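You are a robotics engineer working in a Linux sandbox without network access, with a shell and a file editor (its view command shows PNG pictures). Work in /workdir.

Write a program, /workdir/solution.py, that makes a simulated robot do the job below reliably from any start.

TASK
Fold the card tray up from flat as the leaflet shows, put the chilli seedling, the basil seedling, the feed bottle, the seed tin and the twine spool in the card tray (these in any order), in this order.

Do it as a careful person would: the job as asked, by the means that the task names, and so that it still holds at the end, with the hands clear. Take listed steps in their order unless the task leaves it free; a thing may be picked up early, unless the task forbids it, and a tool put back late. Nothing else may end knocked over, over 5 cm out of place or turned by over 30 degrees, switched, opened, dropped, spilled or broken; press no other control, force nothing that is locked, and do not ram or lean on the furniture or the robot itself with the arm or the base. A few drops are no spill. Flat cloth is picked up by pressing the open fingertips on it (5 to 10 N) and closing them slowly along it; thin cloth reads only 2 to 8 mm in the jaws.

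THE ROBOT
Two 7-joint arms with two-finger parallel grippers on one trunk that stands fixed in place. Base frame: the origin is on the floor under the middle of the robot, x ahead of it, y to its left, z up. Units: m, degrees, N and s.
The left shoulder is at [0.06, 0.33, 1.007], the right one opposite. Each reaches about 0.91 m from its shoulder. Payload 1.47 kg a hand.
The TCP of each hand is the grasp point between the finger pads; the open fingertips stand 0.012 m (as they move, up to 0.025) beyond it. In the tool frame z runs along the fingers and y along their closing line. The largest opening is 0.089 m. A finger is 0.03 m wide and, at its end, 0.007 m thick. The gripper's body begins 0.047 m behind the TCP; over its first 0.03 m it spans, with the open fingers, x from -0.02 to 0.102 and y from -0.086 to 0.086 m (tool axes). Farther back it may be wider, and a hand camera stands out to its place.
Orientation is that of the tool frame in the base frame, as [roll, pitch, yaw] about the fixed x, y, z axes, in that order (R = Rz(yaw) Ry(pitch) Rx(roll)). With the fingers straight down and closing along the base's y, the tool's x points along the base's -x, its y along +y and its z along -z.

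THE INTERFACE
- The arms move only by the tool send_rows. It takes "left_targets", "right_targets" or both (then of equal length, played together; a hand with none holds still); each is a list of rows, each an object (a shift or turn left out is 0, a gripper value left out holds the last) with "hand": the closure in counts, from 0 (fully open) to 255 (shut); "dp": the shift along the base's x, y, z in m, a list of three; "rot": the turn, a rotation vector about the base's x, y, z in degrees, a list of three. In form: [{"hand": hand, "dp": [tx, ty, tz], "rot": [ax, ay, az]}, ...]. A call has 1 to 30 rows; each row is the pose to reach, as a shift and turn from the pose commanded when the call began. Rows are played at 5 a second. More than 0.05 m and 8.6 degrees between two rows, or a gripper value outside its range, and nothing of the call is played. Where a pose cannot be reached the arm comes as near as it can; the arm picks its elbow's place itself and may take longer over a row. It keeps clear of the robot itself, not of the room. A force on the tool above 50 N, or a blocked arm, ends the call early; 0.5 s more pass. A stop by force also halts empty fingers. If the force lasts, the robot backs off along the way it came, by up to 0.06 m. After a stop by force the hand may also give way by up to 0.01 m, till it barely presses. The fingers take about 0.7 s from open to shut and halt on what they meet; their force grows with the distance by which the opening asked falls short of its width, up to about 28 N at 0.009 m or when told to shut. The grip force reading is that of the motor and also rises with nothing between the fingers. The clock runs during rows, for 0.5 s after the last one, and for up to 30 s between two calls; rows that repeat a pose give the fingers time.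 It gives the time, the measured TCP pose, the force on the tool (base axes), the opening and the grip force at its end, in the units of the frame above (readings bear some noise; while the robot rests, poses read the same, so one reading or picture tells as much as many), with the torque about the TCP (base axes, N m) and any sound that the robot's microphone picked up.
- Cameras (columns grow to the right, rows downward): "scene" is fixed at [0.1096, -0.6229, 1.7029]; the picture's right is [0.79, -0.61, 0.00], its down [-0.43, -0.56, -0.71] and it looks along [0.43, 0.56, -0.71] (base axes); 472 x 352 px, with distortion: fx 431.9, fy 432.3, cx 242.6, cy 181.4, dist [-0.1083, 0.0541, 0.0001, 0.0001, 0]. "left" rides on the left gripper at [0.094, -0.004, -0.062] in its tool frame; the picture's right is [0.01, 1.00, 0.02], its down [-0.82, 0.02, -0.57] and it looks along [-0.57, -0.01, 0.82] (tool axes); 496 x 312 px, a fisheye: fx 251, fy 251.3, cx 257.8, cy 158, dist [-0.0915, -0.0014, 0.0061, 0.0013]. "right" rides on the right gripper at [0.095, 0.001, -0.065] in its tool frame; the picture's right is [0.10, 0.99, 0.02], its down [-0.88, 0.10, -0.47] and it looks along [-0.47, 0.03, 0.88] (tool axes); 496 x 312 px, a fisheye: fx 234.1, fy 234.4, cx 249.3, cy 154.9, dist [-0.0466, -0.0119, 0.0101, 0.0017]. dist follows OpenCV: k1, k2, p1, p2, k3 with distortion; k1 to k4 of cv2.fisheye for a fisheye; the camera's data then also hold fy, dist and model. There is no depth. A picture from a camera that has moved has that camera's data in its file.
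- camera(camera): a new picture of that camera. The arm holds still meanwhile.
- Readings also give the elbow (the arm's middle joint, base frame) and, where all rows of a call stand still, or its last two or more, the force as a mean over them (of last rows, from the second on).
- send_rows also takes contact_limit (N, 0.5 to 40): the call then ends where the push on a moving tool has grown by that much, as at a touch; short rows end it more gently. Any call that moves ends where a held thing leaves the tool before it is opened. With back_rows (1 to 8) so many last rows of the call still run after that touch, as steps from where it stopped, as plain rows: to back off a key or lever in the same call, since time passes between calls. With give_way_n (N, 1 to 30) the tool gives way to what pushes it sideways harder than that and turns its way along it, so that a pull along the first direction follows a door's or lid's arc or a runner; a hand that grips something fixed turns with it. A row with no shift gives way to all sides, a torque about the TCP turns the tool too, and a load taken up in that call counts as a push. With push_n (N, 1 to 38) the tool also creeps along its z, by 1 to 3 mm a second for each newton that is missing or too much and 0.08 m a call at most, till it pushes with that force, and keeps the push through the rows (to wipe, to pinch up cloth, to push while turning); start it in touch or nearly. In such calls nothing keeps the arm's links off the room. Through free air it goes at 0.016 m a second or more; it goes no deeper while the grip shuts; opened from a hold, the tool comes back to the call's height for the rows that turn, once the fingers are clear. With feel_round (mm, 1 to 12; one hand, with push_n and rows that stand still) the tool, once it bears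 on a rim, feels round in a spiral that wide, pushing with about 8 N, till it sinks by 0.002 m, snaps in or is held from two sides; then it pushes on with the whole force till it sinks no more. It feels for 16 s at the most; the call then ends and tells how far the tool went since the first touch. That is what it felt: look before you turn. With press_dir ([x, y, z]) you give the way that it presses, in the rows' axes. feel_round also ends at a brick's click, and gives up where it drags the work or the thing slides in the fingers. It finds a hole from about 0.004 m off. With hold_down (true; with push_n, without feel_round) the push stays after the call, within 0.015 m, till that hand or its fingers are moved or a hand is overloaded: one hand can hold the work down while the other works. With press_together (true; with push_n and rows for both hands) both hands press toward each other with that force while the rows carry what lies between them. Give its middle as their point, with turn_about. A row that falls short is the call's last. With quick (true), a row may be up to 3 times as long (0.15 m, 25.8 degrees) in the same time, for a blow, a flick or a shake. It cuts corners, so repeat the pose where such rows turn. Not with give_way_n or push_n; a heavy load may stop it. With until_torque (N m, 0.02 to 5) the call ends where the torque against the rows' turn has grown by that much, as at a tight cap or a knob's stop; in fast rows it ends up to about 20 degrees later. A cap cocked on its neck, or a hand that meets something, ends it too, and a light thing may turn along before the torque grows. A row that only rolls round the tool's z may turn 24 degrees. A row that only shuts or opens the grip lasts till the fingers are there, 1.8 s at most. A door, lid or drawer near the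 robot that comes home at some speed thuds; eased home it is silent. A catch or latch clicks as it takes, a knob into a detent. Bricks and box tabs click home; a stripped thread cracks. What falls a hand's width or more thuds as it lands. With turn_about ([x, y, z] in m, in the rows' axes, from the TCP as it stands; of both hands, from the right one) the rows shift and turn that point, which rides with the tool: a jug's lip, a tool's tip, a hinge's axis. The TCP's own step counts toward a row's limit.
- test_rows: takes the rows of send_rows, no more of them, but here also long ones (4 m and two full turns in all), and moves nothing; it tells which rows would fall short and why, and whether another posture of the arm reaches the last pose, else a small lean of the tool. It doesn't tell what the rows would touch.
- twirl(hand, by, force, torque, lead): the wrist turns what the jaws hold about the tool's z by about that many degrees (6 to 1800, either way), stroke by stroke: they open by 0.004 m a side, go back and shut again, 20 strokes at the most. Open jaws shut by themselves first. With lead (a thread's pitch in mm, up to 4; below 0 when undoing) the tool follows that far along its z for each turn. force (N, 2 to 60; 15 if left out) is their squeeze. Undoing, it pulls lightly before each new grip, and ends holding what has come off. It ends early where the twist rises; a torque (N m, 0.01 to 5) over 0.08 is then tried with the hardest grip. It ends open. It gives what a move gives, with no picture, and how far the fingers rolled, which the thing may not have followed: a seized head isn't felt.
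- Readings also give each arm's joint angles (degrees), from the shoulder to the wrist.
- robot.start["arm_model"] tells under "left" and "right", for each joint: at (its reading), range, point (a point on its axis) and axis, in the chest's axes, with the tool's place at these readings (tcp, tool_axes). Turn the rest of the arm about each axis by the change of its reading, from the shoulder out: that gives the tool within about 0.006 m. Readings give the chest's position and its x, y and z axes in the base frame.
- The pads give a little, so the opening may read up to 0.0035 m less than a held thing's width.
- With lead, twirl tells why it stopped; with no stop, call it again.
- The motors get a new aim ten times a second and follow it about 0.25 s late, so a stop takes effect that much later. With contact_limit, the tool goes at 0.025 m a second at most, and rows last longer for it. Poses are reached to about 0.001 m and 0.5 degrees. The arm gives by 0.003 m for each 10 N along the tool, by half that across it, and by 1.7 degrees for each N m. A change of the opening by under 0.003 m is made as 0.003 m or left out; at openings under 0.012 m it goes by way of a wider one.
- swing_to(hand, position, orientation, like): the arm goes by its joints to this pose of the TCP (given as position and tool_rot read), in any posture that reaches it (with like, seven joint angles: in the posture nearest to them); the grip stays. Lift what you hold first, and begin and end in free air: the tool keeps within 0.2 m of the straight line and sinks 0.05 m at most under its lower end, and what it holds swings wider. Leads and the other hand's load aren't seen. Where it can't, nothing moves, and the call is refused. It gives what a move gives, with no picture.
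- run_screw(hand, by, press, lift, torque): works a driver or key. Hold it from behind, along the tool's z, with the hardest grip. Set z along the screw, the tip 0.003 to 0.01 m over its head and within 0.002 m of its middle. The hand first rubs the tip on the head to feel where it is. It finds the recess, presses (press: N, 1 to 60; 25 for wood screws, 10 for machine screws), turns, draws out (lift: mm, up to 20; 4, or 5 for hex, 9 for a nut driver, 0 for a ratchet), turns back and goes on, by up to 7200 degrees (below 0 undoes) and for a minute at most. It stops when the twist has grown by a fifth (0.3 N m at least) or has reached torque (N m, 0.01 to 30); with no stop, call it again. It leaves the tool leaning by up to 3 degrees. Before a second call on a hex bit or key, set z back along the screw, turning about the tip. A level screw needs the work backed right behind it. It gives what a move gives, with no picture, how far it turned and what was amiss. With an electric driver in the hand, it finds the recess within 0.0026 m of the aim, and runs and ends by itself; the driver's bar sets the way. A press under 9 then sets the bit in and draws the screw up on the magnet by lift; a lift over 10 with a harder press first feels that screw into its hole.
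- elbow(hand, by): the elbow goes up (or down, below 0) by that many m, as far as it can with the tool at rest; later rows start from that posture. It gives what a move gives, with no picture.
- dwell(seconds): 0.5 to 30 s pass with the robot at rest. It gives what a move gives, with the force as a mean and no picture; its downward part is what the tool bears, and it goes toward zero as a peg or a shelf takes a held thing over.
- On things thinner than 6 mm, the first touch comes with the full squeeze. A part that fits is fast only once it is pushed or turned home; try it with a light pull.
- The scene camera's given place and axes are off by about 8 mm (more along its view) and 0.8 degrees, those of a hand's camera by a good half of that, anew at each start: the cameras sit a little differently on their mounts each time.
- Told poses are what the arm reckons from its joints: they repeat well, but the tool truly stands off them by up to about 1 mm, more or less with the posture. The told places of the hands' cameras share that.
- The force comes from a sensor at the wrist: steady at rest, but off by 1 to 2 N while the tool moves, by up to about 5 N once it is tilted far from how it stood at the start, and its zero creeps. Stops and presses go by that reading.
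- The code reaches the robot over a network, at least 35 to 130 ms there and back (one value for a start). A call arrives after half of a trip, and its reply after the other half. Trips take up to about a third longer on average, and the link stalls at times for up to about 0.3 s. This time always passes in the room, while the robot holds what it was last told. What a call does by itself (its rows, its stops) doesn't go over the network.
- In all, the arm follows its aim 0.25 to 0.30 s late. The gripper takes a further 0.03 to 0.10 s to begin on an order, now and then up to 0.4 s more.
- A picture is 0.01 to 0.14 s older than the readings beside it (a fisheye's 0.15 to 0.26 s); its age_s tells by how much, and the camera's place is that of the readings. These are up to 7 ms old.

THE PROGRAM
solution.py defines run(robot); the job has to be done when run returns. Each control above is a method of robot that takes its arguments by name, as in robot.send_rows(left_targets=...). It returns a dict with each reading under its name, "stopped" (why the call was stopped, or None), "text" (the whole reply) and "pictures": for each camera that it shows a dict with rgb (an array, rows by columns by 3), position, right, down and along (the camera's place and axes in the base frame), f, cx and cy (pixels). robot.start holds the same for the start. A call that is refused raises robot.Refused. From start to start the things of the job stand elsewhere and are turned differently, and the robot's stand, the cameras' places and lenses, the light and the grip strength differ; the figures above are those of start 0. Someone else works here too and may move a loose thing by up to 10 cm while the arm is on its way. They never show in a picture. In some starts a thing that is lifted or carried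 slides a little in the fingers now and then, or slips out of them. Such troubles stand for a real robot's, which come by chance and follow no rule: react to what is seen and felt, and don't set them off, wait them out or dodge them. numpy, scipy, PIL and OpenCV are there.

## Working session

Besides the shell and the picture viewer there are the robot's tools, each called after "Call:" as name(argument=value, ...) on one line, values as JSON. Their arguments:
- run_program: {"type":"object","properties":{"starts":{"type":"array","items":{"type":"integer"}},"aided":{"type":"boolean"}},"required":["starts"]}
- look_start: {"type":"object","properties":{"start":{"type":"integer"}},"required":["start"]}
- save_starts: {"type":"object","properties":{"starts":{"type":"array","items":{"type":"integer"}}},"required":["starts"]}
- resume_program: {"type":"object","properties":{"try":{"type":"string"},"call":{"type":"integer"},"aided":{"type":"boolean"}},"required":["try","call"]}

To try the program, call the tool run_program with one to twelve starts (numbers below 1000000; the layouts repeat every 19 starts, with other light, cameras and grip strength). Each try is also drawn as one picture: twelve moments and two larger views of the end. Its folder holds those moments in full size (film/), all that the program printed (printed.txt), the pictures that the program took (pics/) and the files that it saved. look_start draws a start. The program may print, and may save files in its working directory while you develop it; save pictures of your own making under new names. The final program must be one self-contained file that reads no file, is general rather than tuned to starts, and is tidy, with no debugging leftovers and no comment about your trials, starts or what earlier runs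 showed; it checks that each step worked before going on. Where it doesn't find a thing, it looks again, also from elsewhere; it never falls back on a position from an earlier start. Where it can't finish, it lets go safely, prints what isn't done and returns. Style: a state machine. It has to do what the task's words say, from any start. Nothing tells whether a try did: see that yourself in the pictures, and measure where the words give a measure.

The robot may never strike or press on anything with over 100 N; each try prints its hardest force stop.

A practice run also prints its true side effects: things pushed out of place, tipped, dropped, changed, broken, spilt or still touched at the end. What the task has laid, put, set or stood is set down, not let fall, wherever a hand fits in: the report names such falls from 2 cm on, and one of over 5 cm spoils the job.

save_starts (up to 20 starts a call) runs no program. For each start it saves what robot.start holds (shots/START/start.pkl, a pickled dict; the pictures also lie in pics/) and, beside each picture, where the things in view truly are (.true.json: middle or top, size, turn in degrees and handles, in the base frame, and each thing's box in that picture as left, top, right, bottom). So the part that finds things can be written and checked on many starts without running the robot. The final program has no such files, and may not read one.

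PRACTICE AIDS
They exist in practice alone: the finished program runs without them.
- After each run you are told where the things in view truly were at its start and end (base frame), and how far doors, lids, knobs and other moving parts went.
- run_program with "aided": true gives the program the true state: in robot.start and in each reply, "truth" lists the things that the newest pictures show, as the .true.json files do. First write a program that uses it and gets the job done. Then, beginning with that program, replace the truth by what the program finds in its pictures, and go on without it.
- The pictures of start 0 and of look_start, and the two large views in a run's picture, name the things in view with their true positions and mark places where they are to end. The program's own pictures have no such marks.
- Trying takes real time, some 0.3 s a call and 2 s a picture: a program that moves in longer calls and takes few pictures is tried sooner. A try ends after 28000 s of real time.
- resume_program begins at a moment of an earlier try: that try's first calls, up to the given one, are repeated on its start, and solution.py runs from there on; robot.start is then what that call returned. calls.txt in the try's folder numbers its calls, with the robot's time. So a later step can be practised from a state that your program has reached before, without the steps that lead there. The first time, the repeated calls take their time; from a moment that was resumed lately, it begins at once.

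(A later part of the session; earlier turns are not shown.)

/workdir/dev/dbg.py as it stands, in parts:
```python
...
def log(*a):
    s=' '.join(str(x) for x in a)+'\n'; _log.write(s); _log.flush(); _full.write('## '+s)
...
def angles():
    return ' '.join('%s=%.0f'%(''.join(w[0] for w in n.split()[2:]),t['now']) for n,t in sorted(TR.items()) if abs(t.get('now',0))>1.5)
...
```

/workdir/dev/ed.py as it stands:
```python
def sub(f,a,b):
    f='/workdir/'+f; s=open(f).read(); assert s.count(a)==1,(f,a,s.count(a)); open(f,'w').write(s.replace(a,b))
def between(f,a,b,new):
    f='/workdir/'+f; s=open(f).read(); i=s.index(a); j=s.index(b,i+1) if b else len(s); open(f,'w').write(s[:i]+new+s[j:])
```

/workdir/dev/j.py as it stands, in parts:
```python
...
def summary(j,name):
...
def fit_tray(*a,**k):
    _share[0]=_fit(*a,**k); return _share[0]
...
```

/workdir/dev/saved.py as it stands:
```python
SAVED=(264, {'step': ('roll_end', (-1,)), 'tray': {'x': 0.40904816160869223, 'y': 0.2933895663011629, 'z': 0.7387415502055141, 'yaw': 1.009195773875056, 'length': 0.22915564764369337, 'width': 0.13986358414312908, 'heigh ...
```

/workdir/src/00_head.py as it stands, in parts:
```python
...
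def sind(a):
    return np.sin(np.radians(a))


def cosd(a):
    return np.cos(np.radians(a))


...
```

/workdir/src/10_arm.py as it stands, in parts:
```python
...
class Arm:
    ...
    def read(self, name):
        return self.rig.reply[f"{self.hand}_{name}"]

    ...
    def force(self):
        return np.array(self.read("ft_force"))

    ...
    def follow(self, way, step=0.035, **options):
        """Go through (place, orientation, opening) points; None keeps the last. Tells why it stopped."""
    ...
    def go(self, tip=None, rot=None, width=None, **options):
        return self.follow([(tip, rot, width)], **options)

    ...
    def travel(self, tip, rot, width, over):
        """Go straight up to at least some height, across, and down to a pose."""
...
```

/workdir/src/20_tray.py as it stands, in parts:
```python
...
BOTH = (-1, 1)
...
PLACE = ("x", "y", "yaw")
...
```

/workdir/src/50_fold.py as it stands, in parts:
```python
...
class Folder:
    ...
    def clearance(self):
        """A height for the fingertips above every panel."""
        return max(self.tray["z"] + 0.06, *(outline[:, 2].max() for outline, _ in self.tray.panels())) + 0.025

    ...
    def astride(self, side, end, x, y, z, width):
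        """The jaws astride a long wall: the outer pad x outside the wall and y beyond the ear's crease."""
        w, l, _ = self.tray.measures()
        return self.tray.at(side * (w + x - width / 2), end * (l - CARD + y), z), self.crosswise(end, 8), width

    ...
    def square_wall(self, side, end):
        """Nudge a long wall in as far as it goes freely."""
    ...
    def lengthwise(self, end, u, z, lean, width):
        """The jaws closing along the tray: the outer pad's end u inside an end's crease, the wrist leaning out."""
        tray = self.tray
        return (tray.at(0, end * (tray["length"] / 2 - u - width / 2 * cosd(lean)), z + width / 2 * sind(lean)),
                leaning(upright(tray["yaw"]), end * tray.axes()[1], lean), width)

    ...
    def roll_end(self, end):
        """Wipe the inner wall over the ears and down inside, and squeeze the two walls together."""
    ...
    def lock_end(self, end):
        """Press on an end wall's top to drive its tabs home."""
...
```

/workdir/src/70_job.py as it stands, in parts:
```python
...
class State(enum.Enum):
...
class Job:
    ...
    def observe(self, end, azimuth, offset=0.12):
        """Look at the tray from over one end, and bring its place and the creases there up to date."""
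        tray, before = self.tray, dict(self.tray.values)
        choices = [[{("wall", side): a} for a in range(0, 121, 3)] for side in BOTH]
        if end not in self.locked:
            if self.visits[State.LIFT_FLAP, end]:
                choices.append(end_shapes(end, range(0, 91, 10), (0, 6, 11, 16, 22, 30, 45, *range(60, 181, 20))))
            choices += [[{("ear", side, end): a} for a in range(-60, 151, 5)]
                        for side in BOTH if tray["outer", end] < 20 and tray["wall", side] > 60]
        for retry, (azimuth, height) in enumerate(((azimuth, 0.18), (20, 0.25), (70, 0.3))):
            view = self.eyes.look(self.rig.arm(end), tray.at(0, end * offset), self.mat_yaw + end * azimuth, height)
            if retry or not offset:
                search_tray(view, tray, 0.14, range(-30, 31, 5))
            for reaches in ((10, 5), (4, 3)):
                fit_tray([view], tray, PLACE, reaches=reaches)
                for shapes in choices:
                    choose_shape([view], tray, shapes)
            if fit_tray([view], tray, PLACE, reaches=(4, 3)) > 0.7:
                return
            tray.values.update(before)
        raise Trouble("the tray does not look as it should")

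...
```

View /workdir/v/o.png

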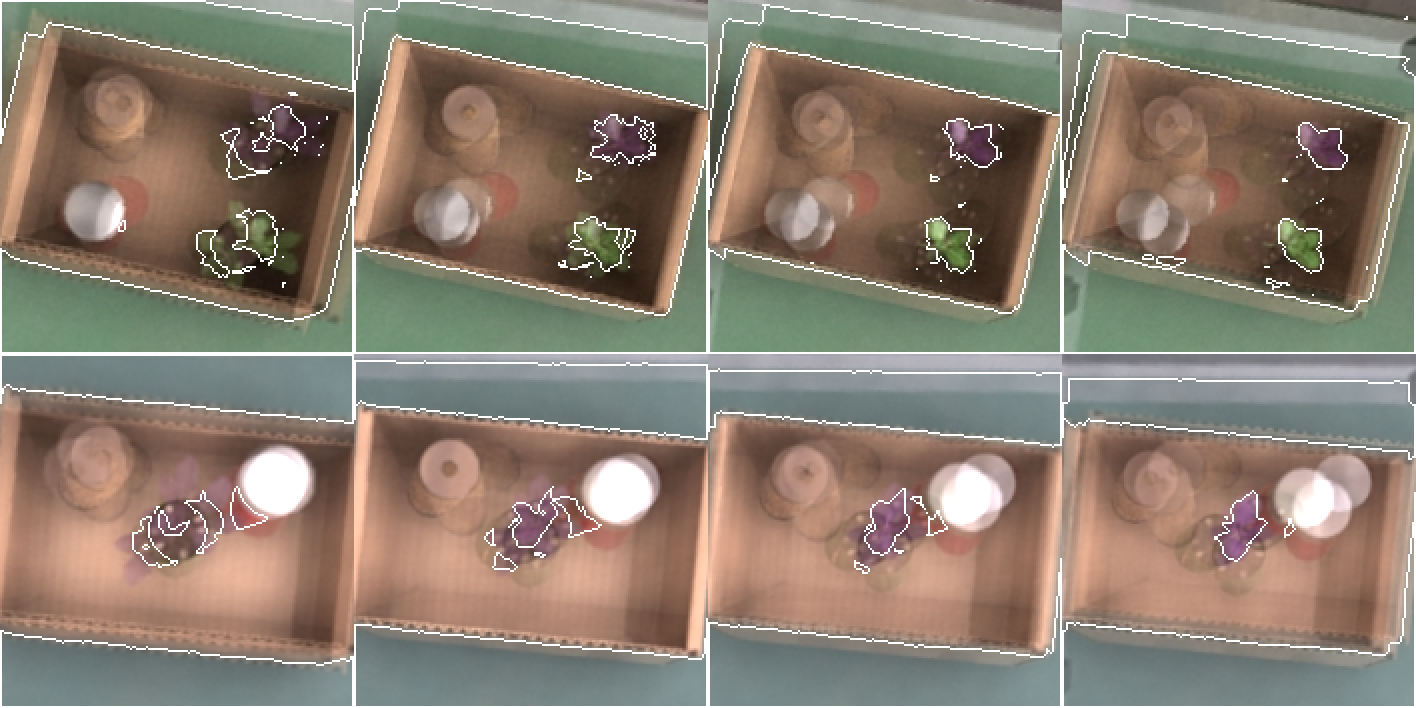

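```bash
cd /workdir/dev && python3 - <<'EOF'
from ed import *
between('src/50_fold.py','    def square_wall(self','    def lengthwise(','''    def square_wall(self, side, end):
        """Set a long wall just short of upright: any farther in, it would catch the inner walls' sides."""
        arm = self.rig.arm(end)

        def point(x, width, z=0.04):
            return self.astride(side, end, x, -0.027, z, width)

        arm.travel(*point(0.025, 0.04), self.clearance())
        arm.follow([point(0.0045, 0.005), point(0.0045, 0.005)], step=0.004)
        arm.follow([point(0.016, 0.03), point(0.016, 0.03, 0.08)], step=0.01)

''')
EOF
cd ..; cat > dev/x1.py <<'EOF'
def trial(j):
    f=j.folder; end=-1; arm=j.rig.arm(end); h=j.tray['height']
    def outer(u,z,lean,width): return f.lengthwise(end,u,z,lean,width)
    def inner(u,z,lean,width): return outer(u-width*cosd(lean),z-width*sind(lean),lean,width)
    def s(tag): log('[%d]'%NC[0],tag,'F',arm.force(),'w',arm.read('width'),'g',arm.read('finger_force'),'L',j.rig.arm(-end).force(),' '.join(a for a in angles().split() if a[0]!='l'))
    for side in BOTH: f.square_wall(side,end); s('square')
    arm.travel(*inner(-0.11,0.055,0,0),f.clearance())
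    arm.follow([inner(-0.055,0.065,15,0),inner(-0.025,h+0.018,25,0)],step=0.01); s('up')
    for a in range(0,111,22):
        arm.follow([inner(0.018*sind(a)-0.002,h+0.002+0.018*cosd(a),25,0.024)],step=0.004); s(a)
    for p in (outer(-0.002,h-0.02,12,0.024),outer(-0.002,h-0.028,0,0.024)):
        arm.follow([p],step=0.004); s('dn')
    for z,width in ((h-0.028,0.04),(0.011,0.04),(0.011,0.026),(0.016,0.01)):
        arm.follow([outer(-0.002,z,0,width)],step=0.004); s((z,width))
    arm.go(width=0); s('sq')
    arm.follow([(None, None, 0.03), outer(-0.012, h + 0.03, 0, 0.03)], step=0.015); s('off')
    f.lock_end(end); s('lock')
EOF
dev/mk dev/saved.py dev/j.py dev/x1.py; cat > dev/LL <<'EOF'
#!/bin/bash
cd /workdir; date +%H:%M; dev/lg $(basename $(ls -d runs/* | tail -1)) ${1:-170}
EOF
chmod +x dev/LL
```

```text
(no output)
```

Call:
resume_program(try="036_start13", call=264, aided=true)

```text
start 13: the program ran to its end; ended at 599 s after 27 calls; force stops 0; side effects: order tray is still touched; order tray right roll is still touched; picture: runs/039_start13/film.png
truly, at the start (base frame, m): card tray middle [0.363, 0.24, 0.74], turned -112.0 degrees; chilli seedling middle [0.363, -0.068, 0.783], turned 40.0 degrees; card tray inside top [0.367, 0.238, 0.742], turned -112.0 degrees; basil seedling middle [0.4, -0.149, 0.783], turned 53.0 degrees; feed bottle middle [0.537, -0.066, 0.785], turned -114.0 degrees; seed tin middle [0.442, -0.082, 0.767], turned 41.0 degrees; twine spool middle [0.495, -0.152, 0.77], turned -29.0 degrees; parts board middle [0.448, -0.109, 0.743], turned -88.0 degrees; card tray back wall middle [0.454, 0.203, 0.74], turned to 0.0 degrees (shut 90.0, open 0.0); card tray left back ear middle [0.507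, 0.335, 0.74], turned to 0.0 degrees (shut 90.0, open 0.0); card tray left outer wall middle [0.418, 0.372, 0.74], turned to 0.0 degrees (shut 90.0, open 0.0); card tray left wall top middle [0.43, 0.401, 0.74], turned to 0.0 degrees (shut 90.0, open 0.0); card tray front wall middle [0.273, 0.278, 0.74], turned to 0.0 degrees (shut 90.0, open 0.0); card tray right back ear middle [0.398, 0.072, 0.74], turned to 0.0 degrees (shut 90.0, open 0.0); card tray right outer wall middle [0.309, 0.108, 0.74], turned to 0.0 degrees (shut 90.0, open 0.0); card tray left inner wall middle [0.441, 0.429, 0.74], turned to 0.0 degrees (shut 90.0, open 0.0)
truly, at the end (base frame, m): card tray middle [0.409, 0.293, 0.74], turned -89.0 degrees; chilli seedling middle [0.363, -0.068, 0.783], turned 40.0 degrees; card tray inside top [0.413, 0.293, 0.742], turned -89.0 degrees; basil seedling middle [0.4, -0.149, 0.783], turned 53.0 degrees; seed tin middle [0.442, -0.082, 0.767], turned 41.0 degrees; card tray right wall top middle [0.411, 0.181, 0.796], turned to 88.7 degrees (shut 90.0, open 0.0); card tray right inner wall middle [0.411, 0.185, 0.769], turned to 90.6 degrees (shut 90.0, open 0.0); card tray right outer wall middle [0.411, 0.178, 0.768], turned to 89.5 degrees (shut 90.0, open 0.0); card tray left back ear middle [0.446, 0.403, 0.768], turned to 94.2 degrees (shut 90.0, open 0.0); card tray left front ear middle [0.367, 0.401, 0.768], turned to 94.4 degrees (shut 90.0, open 0.0); card tray right front ear middle [0.371, 0.181, 0.768], turned to 89.6 degrees (shut 90.0, open 0.0); card tray right back ear middle [0.45, 0.182, 0.768], turned to 89.6 degrees (shut 90.0, open 0.0); card tray left outer wall middle [0.406, 0.436, 0.74], turned to 0.2 degrees (shut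 90.0, open 0.0); card tray back wall middle [0.479, 0.294, 0.768], turned to 88.7 degrees (shut 90.0, open 0.0); card tray front wall middle [0.338, 0.292, 0.768], turned to 88.1 degrees (shut 90.0, open 0.0); card tray left wall top middle [0.405, 0.467, 0.741], turned to -0.0 degrees (shut 90.0, open 0.0)
truly, parts that move: card tray back wall turns from 90 (shut) to 0 (open) degrees: 0 at the start, 0 to 91.9 on the way, 88.7 at the end; card tray left back ear turns from 90 (shut) to 0 (open) degrees: 0 at the start, 0 to 94.2 on the way, 94.2 at the end; card tray left outer wall turns from 90 (shut) to 0 (open) degrees: 0 at the start, 0 to 0.2 on the way, 0.2 at the end; card tray left wall top turns from 90 (shut) to 0 (open) degrees: 0 at the start, 0 to 0 on the way, -0 at the end; card tray front wall turns from 90 (shut) to 0 (open) degrees: 0 at the start, 0 to 91.9 on the way, 88.1 at the end; card tray right back ear turns from 90 (shut) to 0 (open) degrees: 0 at the start, 0 to 91.7 on the way, 89.6 at the end; card tray right outer wall turns from 90 (shut) to 0 (open) degrees: 0 at the start, 0 to 90.5 on the way, 89.5 at the end; card tray left inner wall turns from 90 (shut) to 0 (open) degrees: 0 at the start, 0 to 0 on the way, 0 at the end
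```

```bash
cd /workdir && dev/LL
```

```text
12:08
[267] square F [0.5 0.  0.1] w 0.0296 g 0.0 L [-1.3  1.  28.1] bw=92 fw=88 rfe=93 riw=4 row=39 rwt=15
[270] square F [0.2 0.  0. ] w 0.0296 g 0.0 L [-1.   1.  27.8] bw=89 fw=88 rbe=92 rfe=93 riw=4 row=39 rwt=15
[272] up F [ 0.9 -0.8  0.6] w 0.0 g 21.3 L [-1.1  0.9 28.1] bw=89 fw=88 rbe=92 rfe=93 riw=4 row=73 rwt=17
[273] 0 F [-0.1 -1.   0.8] w 0.0235 g 0.0 L [-1.   0.8 28. ] bw=89 fw=88 rbe=92 rfe=93 riw=5 row=87 rwt=19
[274] 22 F [ 0.7 -2.1  2.2] w 0.0235 g 0.1 L [-0.8  0.9 28. ] bw=89 fw=88 rbe=92 rfe=93 riw=6 row=90 rwt=22
[275] 44 F [ 0.8 -2.5  3.9] w 0.0235 g 0.0 L [-1.   1.1 27.9] bw=89 fw=88 rbe=92 rfe=93 riw=9 row=90 rwt=32
[276] 66 F [-0.2 -2.7  5.4] w 0.0239 g 0.3 L [-0.8  0.9 27.7] bw=89 fw=88 rbe=92 rfe=93 riw=12 row=90 rwt=47
[277] 88 F [-0.2 -2.2  5.6] w 0.0235 g 0.7 L [-0.8  0.9 27.9] bw=89 fw=88 rbe=92 rfe=93 riw=12 row=90 rwt=67
[278] 110 F [ 0.3 -0.8  5.7] w 0.0239 g 1.3 L [-0.7  0.9 28. ] bw=89 fw=88 rbe=92 rfe=93 riw=11 row=90 rwt=91
[279] dn F [-0.5 -4.3  9.4] w 0.0248 g 3.0 L [-0.7  0.5 28.3] bw=89 fw=88 rbe=92 rfe=93 riw=18 row=90 rwt=100
[280] dn F [ 0.4 -3.4  7.6] w 0.0252 g 4.0 L [-0.7  0.8 28.1] bw=89 fw=88 rbe=92 rfe=92 riw=46 row=90 rwt=100
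[281] (0.02804804639428943, 0.04) F [ 0.5 -0.7  1.8] w 0.0403 g 0.7 L [-0.8  0.9 28. ] bw=89 fw=88 rbe=92 rfe=91 riw=35 row=89 rwt=98
[282] (0.011, 0.04) F [ 0.6 -0.5  3. ] w 0.0407 g 1.4 L [-0.5  0.9 27.8] bw=89 fw=88 rbe=91 rfe=91 riw=45 row=90 rwt=99
  [283] right ['stopped in row 4 (right hand): the held thing left the tool
[283] (0.011, 0.026) F [ 0.   0.2 -0.3] w 0.026 g 0.8 L [-0.8  0.9 27.7] bw=89 fw=88 rbe=90 rfe=90 riw=65 row=89 rwt=95
[284] (0.016, 0.01) F [ 0.2  3.1 -5.8] w 0.0107 g 5.3 L [-1.   0.7 28.3] bw=89 fw=88 rbe=90 rfe=90 riw=108 row=90 rwt=70
[285] sq F [ 0.9 -0.4 -0.5] w 0.0092 g 28.2 L [-0.8  0.8 28.1] bw=89 fw=88 rbe=90 rfe=90 riw=109 row=90 rwt=72
[286] off F [0.6 0.2 0. ] w 0.0304 g 0.1 L [-1.   0.8 28.4] bw=89 fw=88 rbe=90 rfe=90 riw=100 row=90 rwt=79
  [288] right ['heard: click, click', "stopped in row 8 (right hand): the force on the tool changed by as much as was asked
[291] lock F [ 0.1 -0.6  0.8] w 0.0 g 20.9 L [-0.8  0.9 28.1] bw=89 fw=88 rbe=90 rfe=90 riw=91 row=90 rwt=89
```

```bash
cd /workdir/dev && python3 - <<'EOF'
from ed import *
between('src/50_fold.py','''        arm.travel(*inner(-0.11, 0.055, 0, 0)''','''        arm.follow([outer(-0.002, z, 0, width)''','''        wipe = [inner(0.018 * sind(a) - 0.002, h + 0.002 + 0.018 * cosd(a), 25, 0.024) for a in range(0, 111, 22)]
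        if self.tray["top", end] + self.tray["inner", end] < 50:
            arm.travel(*inner(-0.11, 0.055, 0, 0), self.clearance())
            arm.follow([inner(-0.055, 0.065, 15, 0), inner(-0.025, h + 0.018, 25, 0)], step=0.01)
        else:
            arm.travel(*outer(-0.115, 0.014, 40, 0.07), self.clearance())
            arm.follow([outer(-0.06, 0.018, 40, 0.07), outer(-0.002, h - 0.015, 35, 0.07), outer(-0.002, h - 0.004, 30, 0.03)], step=0.008)
            del wipe[:4]
        arm.follow(wipe + [outer(-0.002, h - 0.02, 12, 0.024), outer(-0.002, h - 0.028, 0, 0.024)], step=0.004)
''')
EOF
cd ..; cat > dev/x1.py <<'EOF'
def trial(j):
    f=j.folder; end=-1; arm=j.rig.arm(end); j.visits[State.LIFT_FLAP,end]=1
    def s(tag): log('[%d]'%NC[0],tag,'F',arm.force(),'w',arm.read('width'),'L',j.rig.arm(-end).force(),' '.join(a for a in angles().split() if a[0]!='l'))
    f.roll_end(end); s('roll')
    j.observe(end,0,offset=0.14); log(summary(j,'x'))
    for side in BOTH: f.square_wall(side,end); s('square')
    f.roll_end(end); s('roll')
    j.observe(end,0,offset=0.14); log(summary(j,'x'))
    f.lock_end(end); s('lock')
EOF
dev/mk dev/saved.py dev/j.py dev/x1.py
```

```text
(no output)
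```

Call:
resume_program(try="036_start13", call=264, aided=true)

```text
start 13: the program ran to its end; ended at 616 s after 29 calls; force stops 0; side effects: order tray is still touched; order tray right inner is still touched; picture: runs/040_start13/film.png
truly, at the start (base frame, m): card tray middle [0.363, 0.24, 0.74], turned -112.0 degrees; chilli seedling middle [0.363, -0.068, 0.783], turned 40.0 degrees; card tray inside top [0.367, 0.238, 0.742], turned -112.0 degrees; basil seedling middle [0.4, -0.149, 0.783], turned 53.0 degrees; feed bottle middle [0.537, -0.066, 0.785], turned -114.0 degrees; seed tin middle [0.442, -0.082, 0.767], turned 41.0 degrees; twine spool middle [0.495, -0.152, 0.77], turned -29.0 degrees; parts board middle [0.448, -0.109, 0.743], turned -88.0 degrees; card tray back wall middle [0.454, 0.203, 0.74], turned to 0.0 degrees (shut 90.0, open 0.0); card tray left back ear middle [0.507, 0.335, 0.74], turned to 0.0 degrees (shut 90.0, open 0.0); card tray left outer wall middle [0.418, 0.372, 0.74], turned to 0.0 degrees (shut 90.0, open 0.0); card tray left wall top middle [0.43, 0.401, 0.74], turned to 0.0 degrees (shut 90.0, open 0.0); card tray front wall middle [0.273, 0.278, 0.74], turned to 0.0 degrees (shut 90.0, open 0.0); card tray right back ear middle [0.398, 0.072, 0.74], turned to 0.0 degrees (shut 90.0, open 0.0); card tray right outer wall middle [0.309, 0.108, 0.74], turned to 0.0 degrees (shut 90.0, open 0.0); card tray left inner wall middle [0.441, 0.429, 0.74], turned to 0.0 degrees (shut 90.0, open 0.0)
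truly, at the end (base frame, m): card tray middle [0.409, 0.294, 0.74], turned -89.0 degrees; chilli seedling middle [0.363, -0.068, 0.783], turned 40.0 degrees; card tray inside top [0.413, 0.294, 0.742], turned -89.0 degrees; basil seedling middle [0.4, -0.149, 0.783], turned 53.0 degrees; seed tin middle [0.442, -0.082, 0.767], turned 41.0 degrees; card tray right inner wall middle [0.411, 0.168, 0.793], turned to 82.6 degrees (shut 90.0, open 0.0); card tray left back ear middle [0.446, 0.404, 0.767], turned to 94.1 degrees (shut 90.0, open 0.0); card tray right wall top middle [0.411, 0.141, 0.784], turned to 40.2 degrees (shut 90.0, open 0.0); card tray left front ear middle [0.366, 0.402, 0.768], turned to 94.4 degrees (shut 90.0, open 0.0); card tray right front ear middle [0.37, 0.186, 0.768], turned to 95.9 degrees (shut 90.0, open 0.0); card tray right back ear middle [0.449, 0.185, 0.767], turned to 91.4 degrees (shut 90.0, open 0.0); card tray right outer wall middle [0.411, 0.16, 0.761], turned to 46.6 degrees (shut 90.0, open 0.0); card tray left outer wall middle [0.406, 0.437, 0.741], turned to 0.5 degrees (shut 90.0, open 0.0); card tray back wall middle [0.479, 0.296, 0.768], turned to 89.6 degrees (shut 90.0, open 0.0); card tray front wall middle [0.337, 0.293, 0.768], turned to 87.2 degrees (shut 90.0, open 0.0); card tray left wall top middle [0.405, 0.468, 0.741], turned to -0.0 degrees (shut 90.0, open 0.0)
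truly, parts that move: card tray back wall turns from 90 (shut) to 0 (open) degrees: 0 at the start, 0 to 91.9 on the way, 89.6 at the end; card tray left back ear turns from 90 (shut) to 0 (open) degrees: 0 at the start, 0 to 94.2 on the way, 94.1 at the end; card tray left outer wall turns from 90 (shut) to 0 (open) degrees: 0 at the start, 0 to 0.5 on the way, 0.5 at the end; card tray left wall top turns from 90 (shut) to 0 (open) degrees: 0 at the start, 0 to 0 on the way, -0 at the end; card tray front wall turns from 90 (shut) to 0 (open) degrees: 0 at the start, 0 to 91.9 on the way, 87.2 at the end; card tray right back ear turns from 90 (shut) to 0 (open) degrees: 0 at the start, 0 to 91.9 on the way, 91.4 at the end; card tray right outer wall turns from 90 (shut) to 0 (open) degrees: 0 at the start, 0 to 90.5 on the way, 46.6 at the end; card tray left inner wall turns from 90 (shut) to 0 (open) degrees: 0 at the start, 0 to 0 on the way, 0 at the end
```

```bash
cd /workdir && dev/LL; dev/fl $(basename $(ls -d runs/* | tail -1)) 280 292 's/q\[[^]]*\] //; s/l[bf]e=[0-9]* //g; s/\[0.4[^]]*\] -89.0 t0//'
```

```text
12:10
  [268] right ['stopped in row 17 (right hand): the held thing left the tool
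[270] roll F [ 0.4 -0.1  0.1] w 0.0296 L [-1.1  0.8 28.1] bw=92 fw=92 rbe=90 rfe=89 riw=62 row=51 rwt=36
e0.1,6.7,-0.0 fw=93 bw=90 row=40(51) rwt=70(36) riw=50(62) rfe=95(89) lfe=95 rbe=95(90) lbe=95 s0.89
[276] square F [ 0.5 -0.2  0. ] w 0.0304 L [-1.1  1.1 28. ] bw=92 fw=87 rbe=90 rfe=89 riw=62 row=51 rwt=36
[279] square F [0.3 0.  0. ] w 0.0296 L [-1.   0.9 28.3] bw=90 fw=87 rbe=89 rfe=89 riw=62 row=51 rwt=36
[285] roll F [ 0.5 -0.4 -0.2] w 0.03 L [-1.3  3.  28. ] bw=90 fw=87 rbe=89 rfe=89 riw=68 row=52 rwt=36
e1.5,7.8,-0.1 s0.83
[293] lock F [-0.3 -1.3  2.9] w 0.0 L [-1.2  3.  27.7] bw=90 fw=87 rbe=91 rfe=96 riw=83 row=47 rwt=40
280 right t=588.7 p[0.4116 0.0969 0.7746] F[0.4, -0.2, -0.1] w0.0699 g0.2 | bw=90 fw=87 rbe=89 rfe=89 riw=62 row=51 rwt=36  
281 right t=593.5 p[0.4108 0.193  0.7959] F[1.3, -5.4, -3.0] w0.0309 g3.0 | bw=90 fw=87 rbe=91 rfe=91 riw=62 row=90 rwt=36  
282 right t=596.3 p[0.4131 0.1915 0.7707] F[-0.7, -11.3, 8.4] w0.0265 g6.6 | bw=90 fw=87 rbe=92 rfe=92 riw=92 row=90 rwt=55  
283 right t=600.2 p[0.4122 0.1843 0.7514] F[2.3, -5.4, -2.1] w0.012 g4.2 | bw=90 fw=87 rbe=90 rfe=90 riw=117 row=90 rwt=60  
284 right t=601.2 p[0.4123 0.1831 0.7514] F[0.6, -9.4, 0.1] w0.0092 g21.0 | bw=90 fw=87 rbe=90 rfe=90 riw=119 row=90 rwt=60  
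285 right t=604.5 p[0.4106 0.1888 0.8245] F[0.5, -0.4, -0.2] w0.03 g0.1 | bw=90 fw=87 rbe=89 rfe=89 riw=68 row=52 rwt=36  
286 right t=606.0 p[0.4226 0.1608 0.9185] F[0.7, -0.1, 0.5] w0.0888 g0.0 | bw=90 fw=87 rbe=89 rfe=89 riw=68 row=52 rwt=36  
287 dwell right t=607.1 p[0.4226 0.1608 0.9182] F[0.4, 0.0, 0.2] w0.0888 g0.1 | bw=90 fw=87 rbe=89 rfe=89 riw=68 row=52 rwt=36  
289 right t=609.7 p[0.4107 0.1926 0.8081] F[0.7, -0.1, 0.5] w0.0 g22.1 | bw=90 fw=87 rbe=89 rfe=89 riw=74 row=49 rwt=38  
290 right t=611.8 p[0.4105 0.1921 0.7986] F[0.9, 0.0, 0.8] w0.0 g22.1 | bw=90 fw=87 rbe=89 rfe=89 riw=82 row=45 rwt=41  ["stopped in row 8 (right hand): touch
291 right t=613.1 p[0.4106 0.1928 0.7981] F[0.9, 1.2, 10.7] w0.0 g22.1 | bw=90 fw=87 rbe=89 rfe=91 riw=82 row=46 rwt=41  
292 right t=614.5 p[0.4107 0.1933 0.7978] F[0.4, 0.1, 20.2] w0.0 g22.0 | bw=90 fw=87 rbe=91 rfe=94 riw=83 row=46 rwt=40  
```

```bash
cd /workdir/dev && python3 - <<'EOF'
from ed import *
between('src/50_fold.py','''            arm.follow([outer(-0.06, 0.018, 40, 0.07)''','''        arm.follow(wipe +''','''            arm.follow([outer(-0.06, 0.018, 40, 0.07), outer(-0.002, h - 0.015, 40, 0.07), outer(-0.002, h - 0.012, 40, 0.03)], step=0.008)
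            wipe[:5] = [outer(-0.002, h - 0.004, 40, 0.013), outer(-0.002, h - 0.015, 40, 0.013)] + [(None, None, None)] * 5
''')
sub('src/70_job.py','''            if fit_tray([view], tray, PLACE, reaches=(4, 3)) > 0.7:''','''            raised = tuple((crease, end) for crease in ("outer", "top", "inner") if end not in self.locked and tray["outer", end] > 15)
            if fit_tray([view], tray, PLACE + raised, reaches=(8, 4, 3) if raised else (4, 3)) > 0.7:''')
EOF
cd ..; dev/mk dev/saved.py dev/j.py dev/x1.py; cat > dev/FL <<'EOF'
#!/bin/bash
cd /workdir; dev/fl $(basename $(ls -d runs/* | tail -1)) $1 $2 's/q\[[^]]*\] //; s/[lr][bf]e=[0-9]* //g; s/\[0\.[0-9]*, [^]]*\] -?[0-9.]* t0//'
EOF
chmod +x dev/FL
```

```text
(no output)
```

Call:
resume_program(try="036_start13", call=264, aided=true)

```text
start 13: the program ran to its end; ended at 617 s after 29 calls; force stops 0; side effects: order tray is still touched; order tray right roll is still touched; picture: runs/041_start13/film.png
truly, at the start (base frame, m): card tray middle [0.363, 0.24, 0.74], turned -112.0 degrees; chilli seedling middle [0.363, -0.068, 0.783], turned 40.0 degrees; card tray inside top [0.367, 0.238, 0.742], turned -112.0 degrees; basil seedling middle [0.4, -0.149, 0.783], turned 53.0 degrees; feed bottle middle [0.537, -0.066, 0.785], turned -114.0 degrees; seed tin middle [0.442, -0.082, 0.767], turned 41.0 degrees; twine spool middle [0.495, -0.152, 0.77], turned -29.0 degrees; parts board middle [0.448, -0.109, 0.743], turned -88.0 degrees; card tray back wall middle [0.454, 0.203, 0.74], turned to 0.0 degrees (shut 90.0, open 0.0); card tray left back ear middle [0.507, 0.335, 0.74], turned to 0.0 degrees (shut 90.0, open 0.0); card tray left outer wall middle [0.418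, 0.372, 0.74], turned to 0.0 degrees (shut 90.0, open 0.0); card tray left wall top middle [0.43, 0.401, 0.74], turned to 0.0 degrees (shut 90.0, open 0.0); card tray front wall middle [0.273, 0.278, 0.74], turned to 0.0 degrees (shut 90.0, open 0.0); card tray right back ear middle [0.398, 0.072, 0.74], turned to 0.0 degrees (shut 90.0, open 0.0); card tray right outer wall middle [0.309, 0.108, 0.74], turned to 0.0 degrees (shut 90.0, open 0.0); card tray left inner wall middle [0.441, 0.429, 0.74], turned to 0.0 degrees (shut 90.0, open 0.0)
truly, at the end (base frame, m): card tray middle [0.409, 0.293, 0.74], turned -89.0 degrees; chilli seedling middle [0.363, -0.068, 0.783], turned 40.0 degrees; card tray inside top [0.413, 0.293, 0.742], turned -89.0 degrees; basil seedling middle [0.4, -0.149, 0.783], turned 53.0 degrees; seed tin middle [0.442, -0.082, 0.767], turned 41.0 degrees; card tray right wall top middle [0.411, 0.181, 0.796], turned to 88.2 degrees (shut 90.0, open 0.0); card tray right inner wall middle [0.411, 0.185, 0.769], turned to 91.1 degrees (shut 90.0, open 0.0); card tray right outer wall middle [0.411, 0.178, 0.768], turned to 89.5 degrees (shut 90.0, open 0.0); card tray left back ear middle [0.446, 0.403, 0.767], turned to 94.2 degrees (shut 90.0, open 0.0); card tray left front ear middle [0.367, 0.401, 0.768], turned to 94.4 degrees (shut 90.0, open 0.0); card tray right front ear middle [0.371, 0.181, 0.768], turned to 89.6 degrees (shut 90.0, open 0.0); card tray right back ear middle [0.45, 0.182, 0.767], turned to 89.6 degrees (shut 90.0, open 0.0); card tray left outer wall middle [0.406, 0.436, 0.741], turned to 0.5 degrees (shut 90.0, open 0.0); card tray back wall middle [0.479, 0.294, 0.768], turned to 89.1 degrees (shut 90.0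, open 0.0); card tray front wall middle [0.338, 0.292, 0.768], turned to 88.2 degrees (shut 90.0, open 0.0); card tray left wall top middle [0.406, 0.467, 0.741], turned to -0.0 degrees (shut 90.0, open 0.0)
truly, parts that move: card tray back wall turns from 90 (shut) to 0 (open) degrees: 0 at the start, 0 to 91.9 on the way, 89.1 at the end; card tray left back ear turns from 90 (shut) to 0 (open) degrees: 0 at the start, 0 to 94.2 on the way, 94.2 at the end; card tray left outer wall turns from 90 (shut) to 0 (open) degrees: 0 at the start, 0 to 0.6 on the way, 0.5 at the end; card tray left wall top turns from 90 (shut) to 0 (open) degrees: 0 at the start, 0 to 0 on the way, -0 at the end; card tray front wall turns from 90 (shut) to 0 (open) degrees: 0 at the start, 0 to 91.9 on the way, 88.2 at the end; card tray right back ear turns from 90 (shut) to 0 (open) degrees: 0 at the start, 0 to 92.3 on the way, 89.6 at the end; card tray right outer wall turns from 90 (shut) to 0 (open) degrees: 0 at the start, 0 to 90.1 on the way, 89.5 at the end; card tray left inner wall turns from 90 (shut) to 0 (open) degrees: 0 at the start, 0 to 0 on the way, 0 at the end
```

```bash
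cd /workdir && dev/LL; dev/FL 280 286
```

```text
12:13
[270] roll F [0.  0.  0.1] w 0.03 L [-0.8  0.9 27.2] bw=91 fw=91 rbe=90 rfe=90 riw=103 row=90 rwt=76
e0.0,0.3,-0.1 fw=93 bw=90 row=87 rwt=88(77) riw=92(102) rfe=95(90) lfe=95 rbe=95(90) lbe=95 s0.93
[276] square F [ 0.5  0.1 -0.1] w 0.0296 L [-1.   0.8 28.1] bw=91 fw=88 rbe=90 rfe=90 riw=102 row=90 rwt=78
[279] square F [ 0.2 -0.3  0.3] w 0.0304 L [-1.   0.7 27.9] bw=89 fw=88 rbe=90 rfe=90 riw=101 row=90 rwt=78
  [281] right ['heard: click, click']
[285] roll F [ 0.5 -0.3  0.2] w 0.0304 L [-0.6  0.7 27.8] bw=89 fw=88 rbe=90 rfe=90 riw=98 row=90 rwt=81
e0.5,0.6,-0.2 s0.96
[293] lock F [-0.4 -1.1  2.4] w 0.0 L [-0.6  0.8 27.8] bw=89 fw=88 rbe=90 rfe=90 riw=91 row=90 rwt=88
280 right t=588.5 p[0.4123 0.0911 0.7757] F[0.7, 0.1, 0.6] w0.0699 g0.0 | bw=89 fw=88 riw=101 row=90 rwt=78  
281 right t=593.3 p[0.4107 0.189  0.7925] F[0.7, -0.7, 0.4] w0.0296 g0.0 | bw=89 fw=88 riw=100 row=90 rwt=80  ['heard: click, click']
282 right t=598.3 p[0.4111 0.189  0.7664] F[0.2, -0.5, 0.0] w0.0244 g0.1 | bw=89 fw=88 riw=98 row=90 rwt=81  
283 right t=602.3 p[0.4106 0.1819 0.7539] F[0.6, -2.0, -1.2] w0.0105 g1.1 | bw=89 fw=88 riw=98 row=90 rwt=81  
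284 right t=603.3 p[0.4107 0.1816 0.7542] F[-0.7, -4.0, 0.2] w0.0092 g27.5 | bw=89 fw=88 riw=99 row=90 rwt=81  
285 right t=605.9 p[0.4111 0.1825 0.825 ] F[0.5, -0.3, 0.2] w0.0304 g0.0 | bw=89 fw=88 riw=98 row=90 rwt=81  
286 right t=607.3 p[0.423  0.1546 0.9193] F[0.5, -0.2, 0.4] w0.0888 g0.1 | bw=89 fw=88 riw=98 row=90 rwt=81  
```

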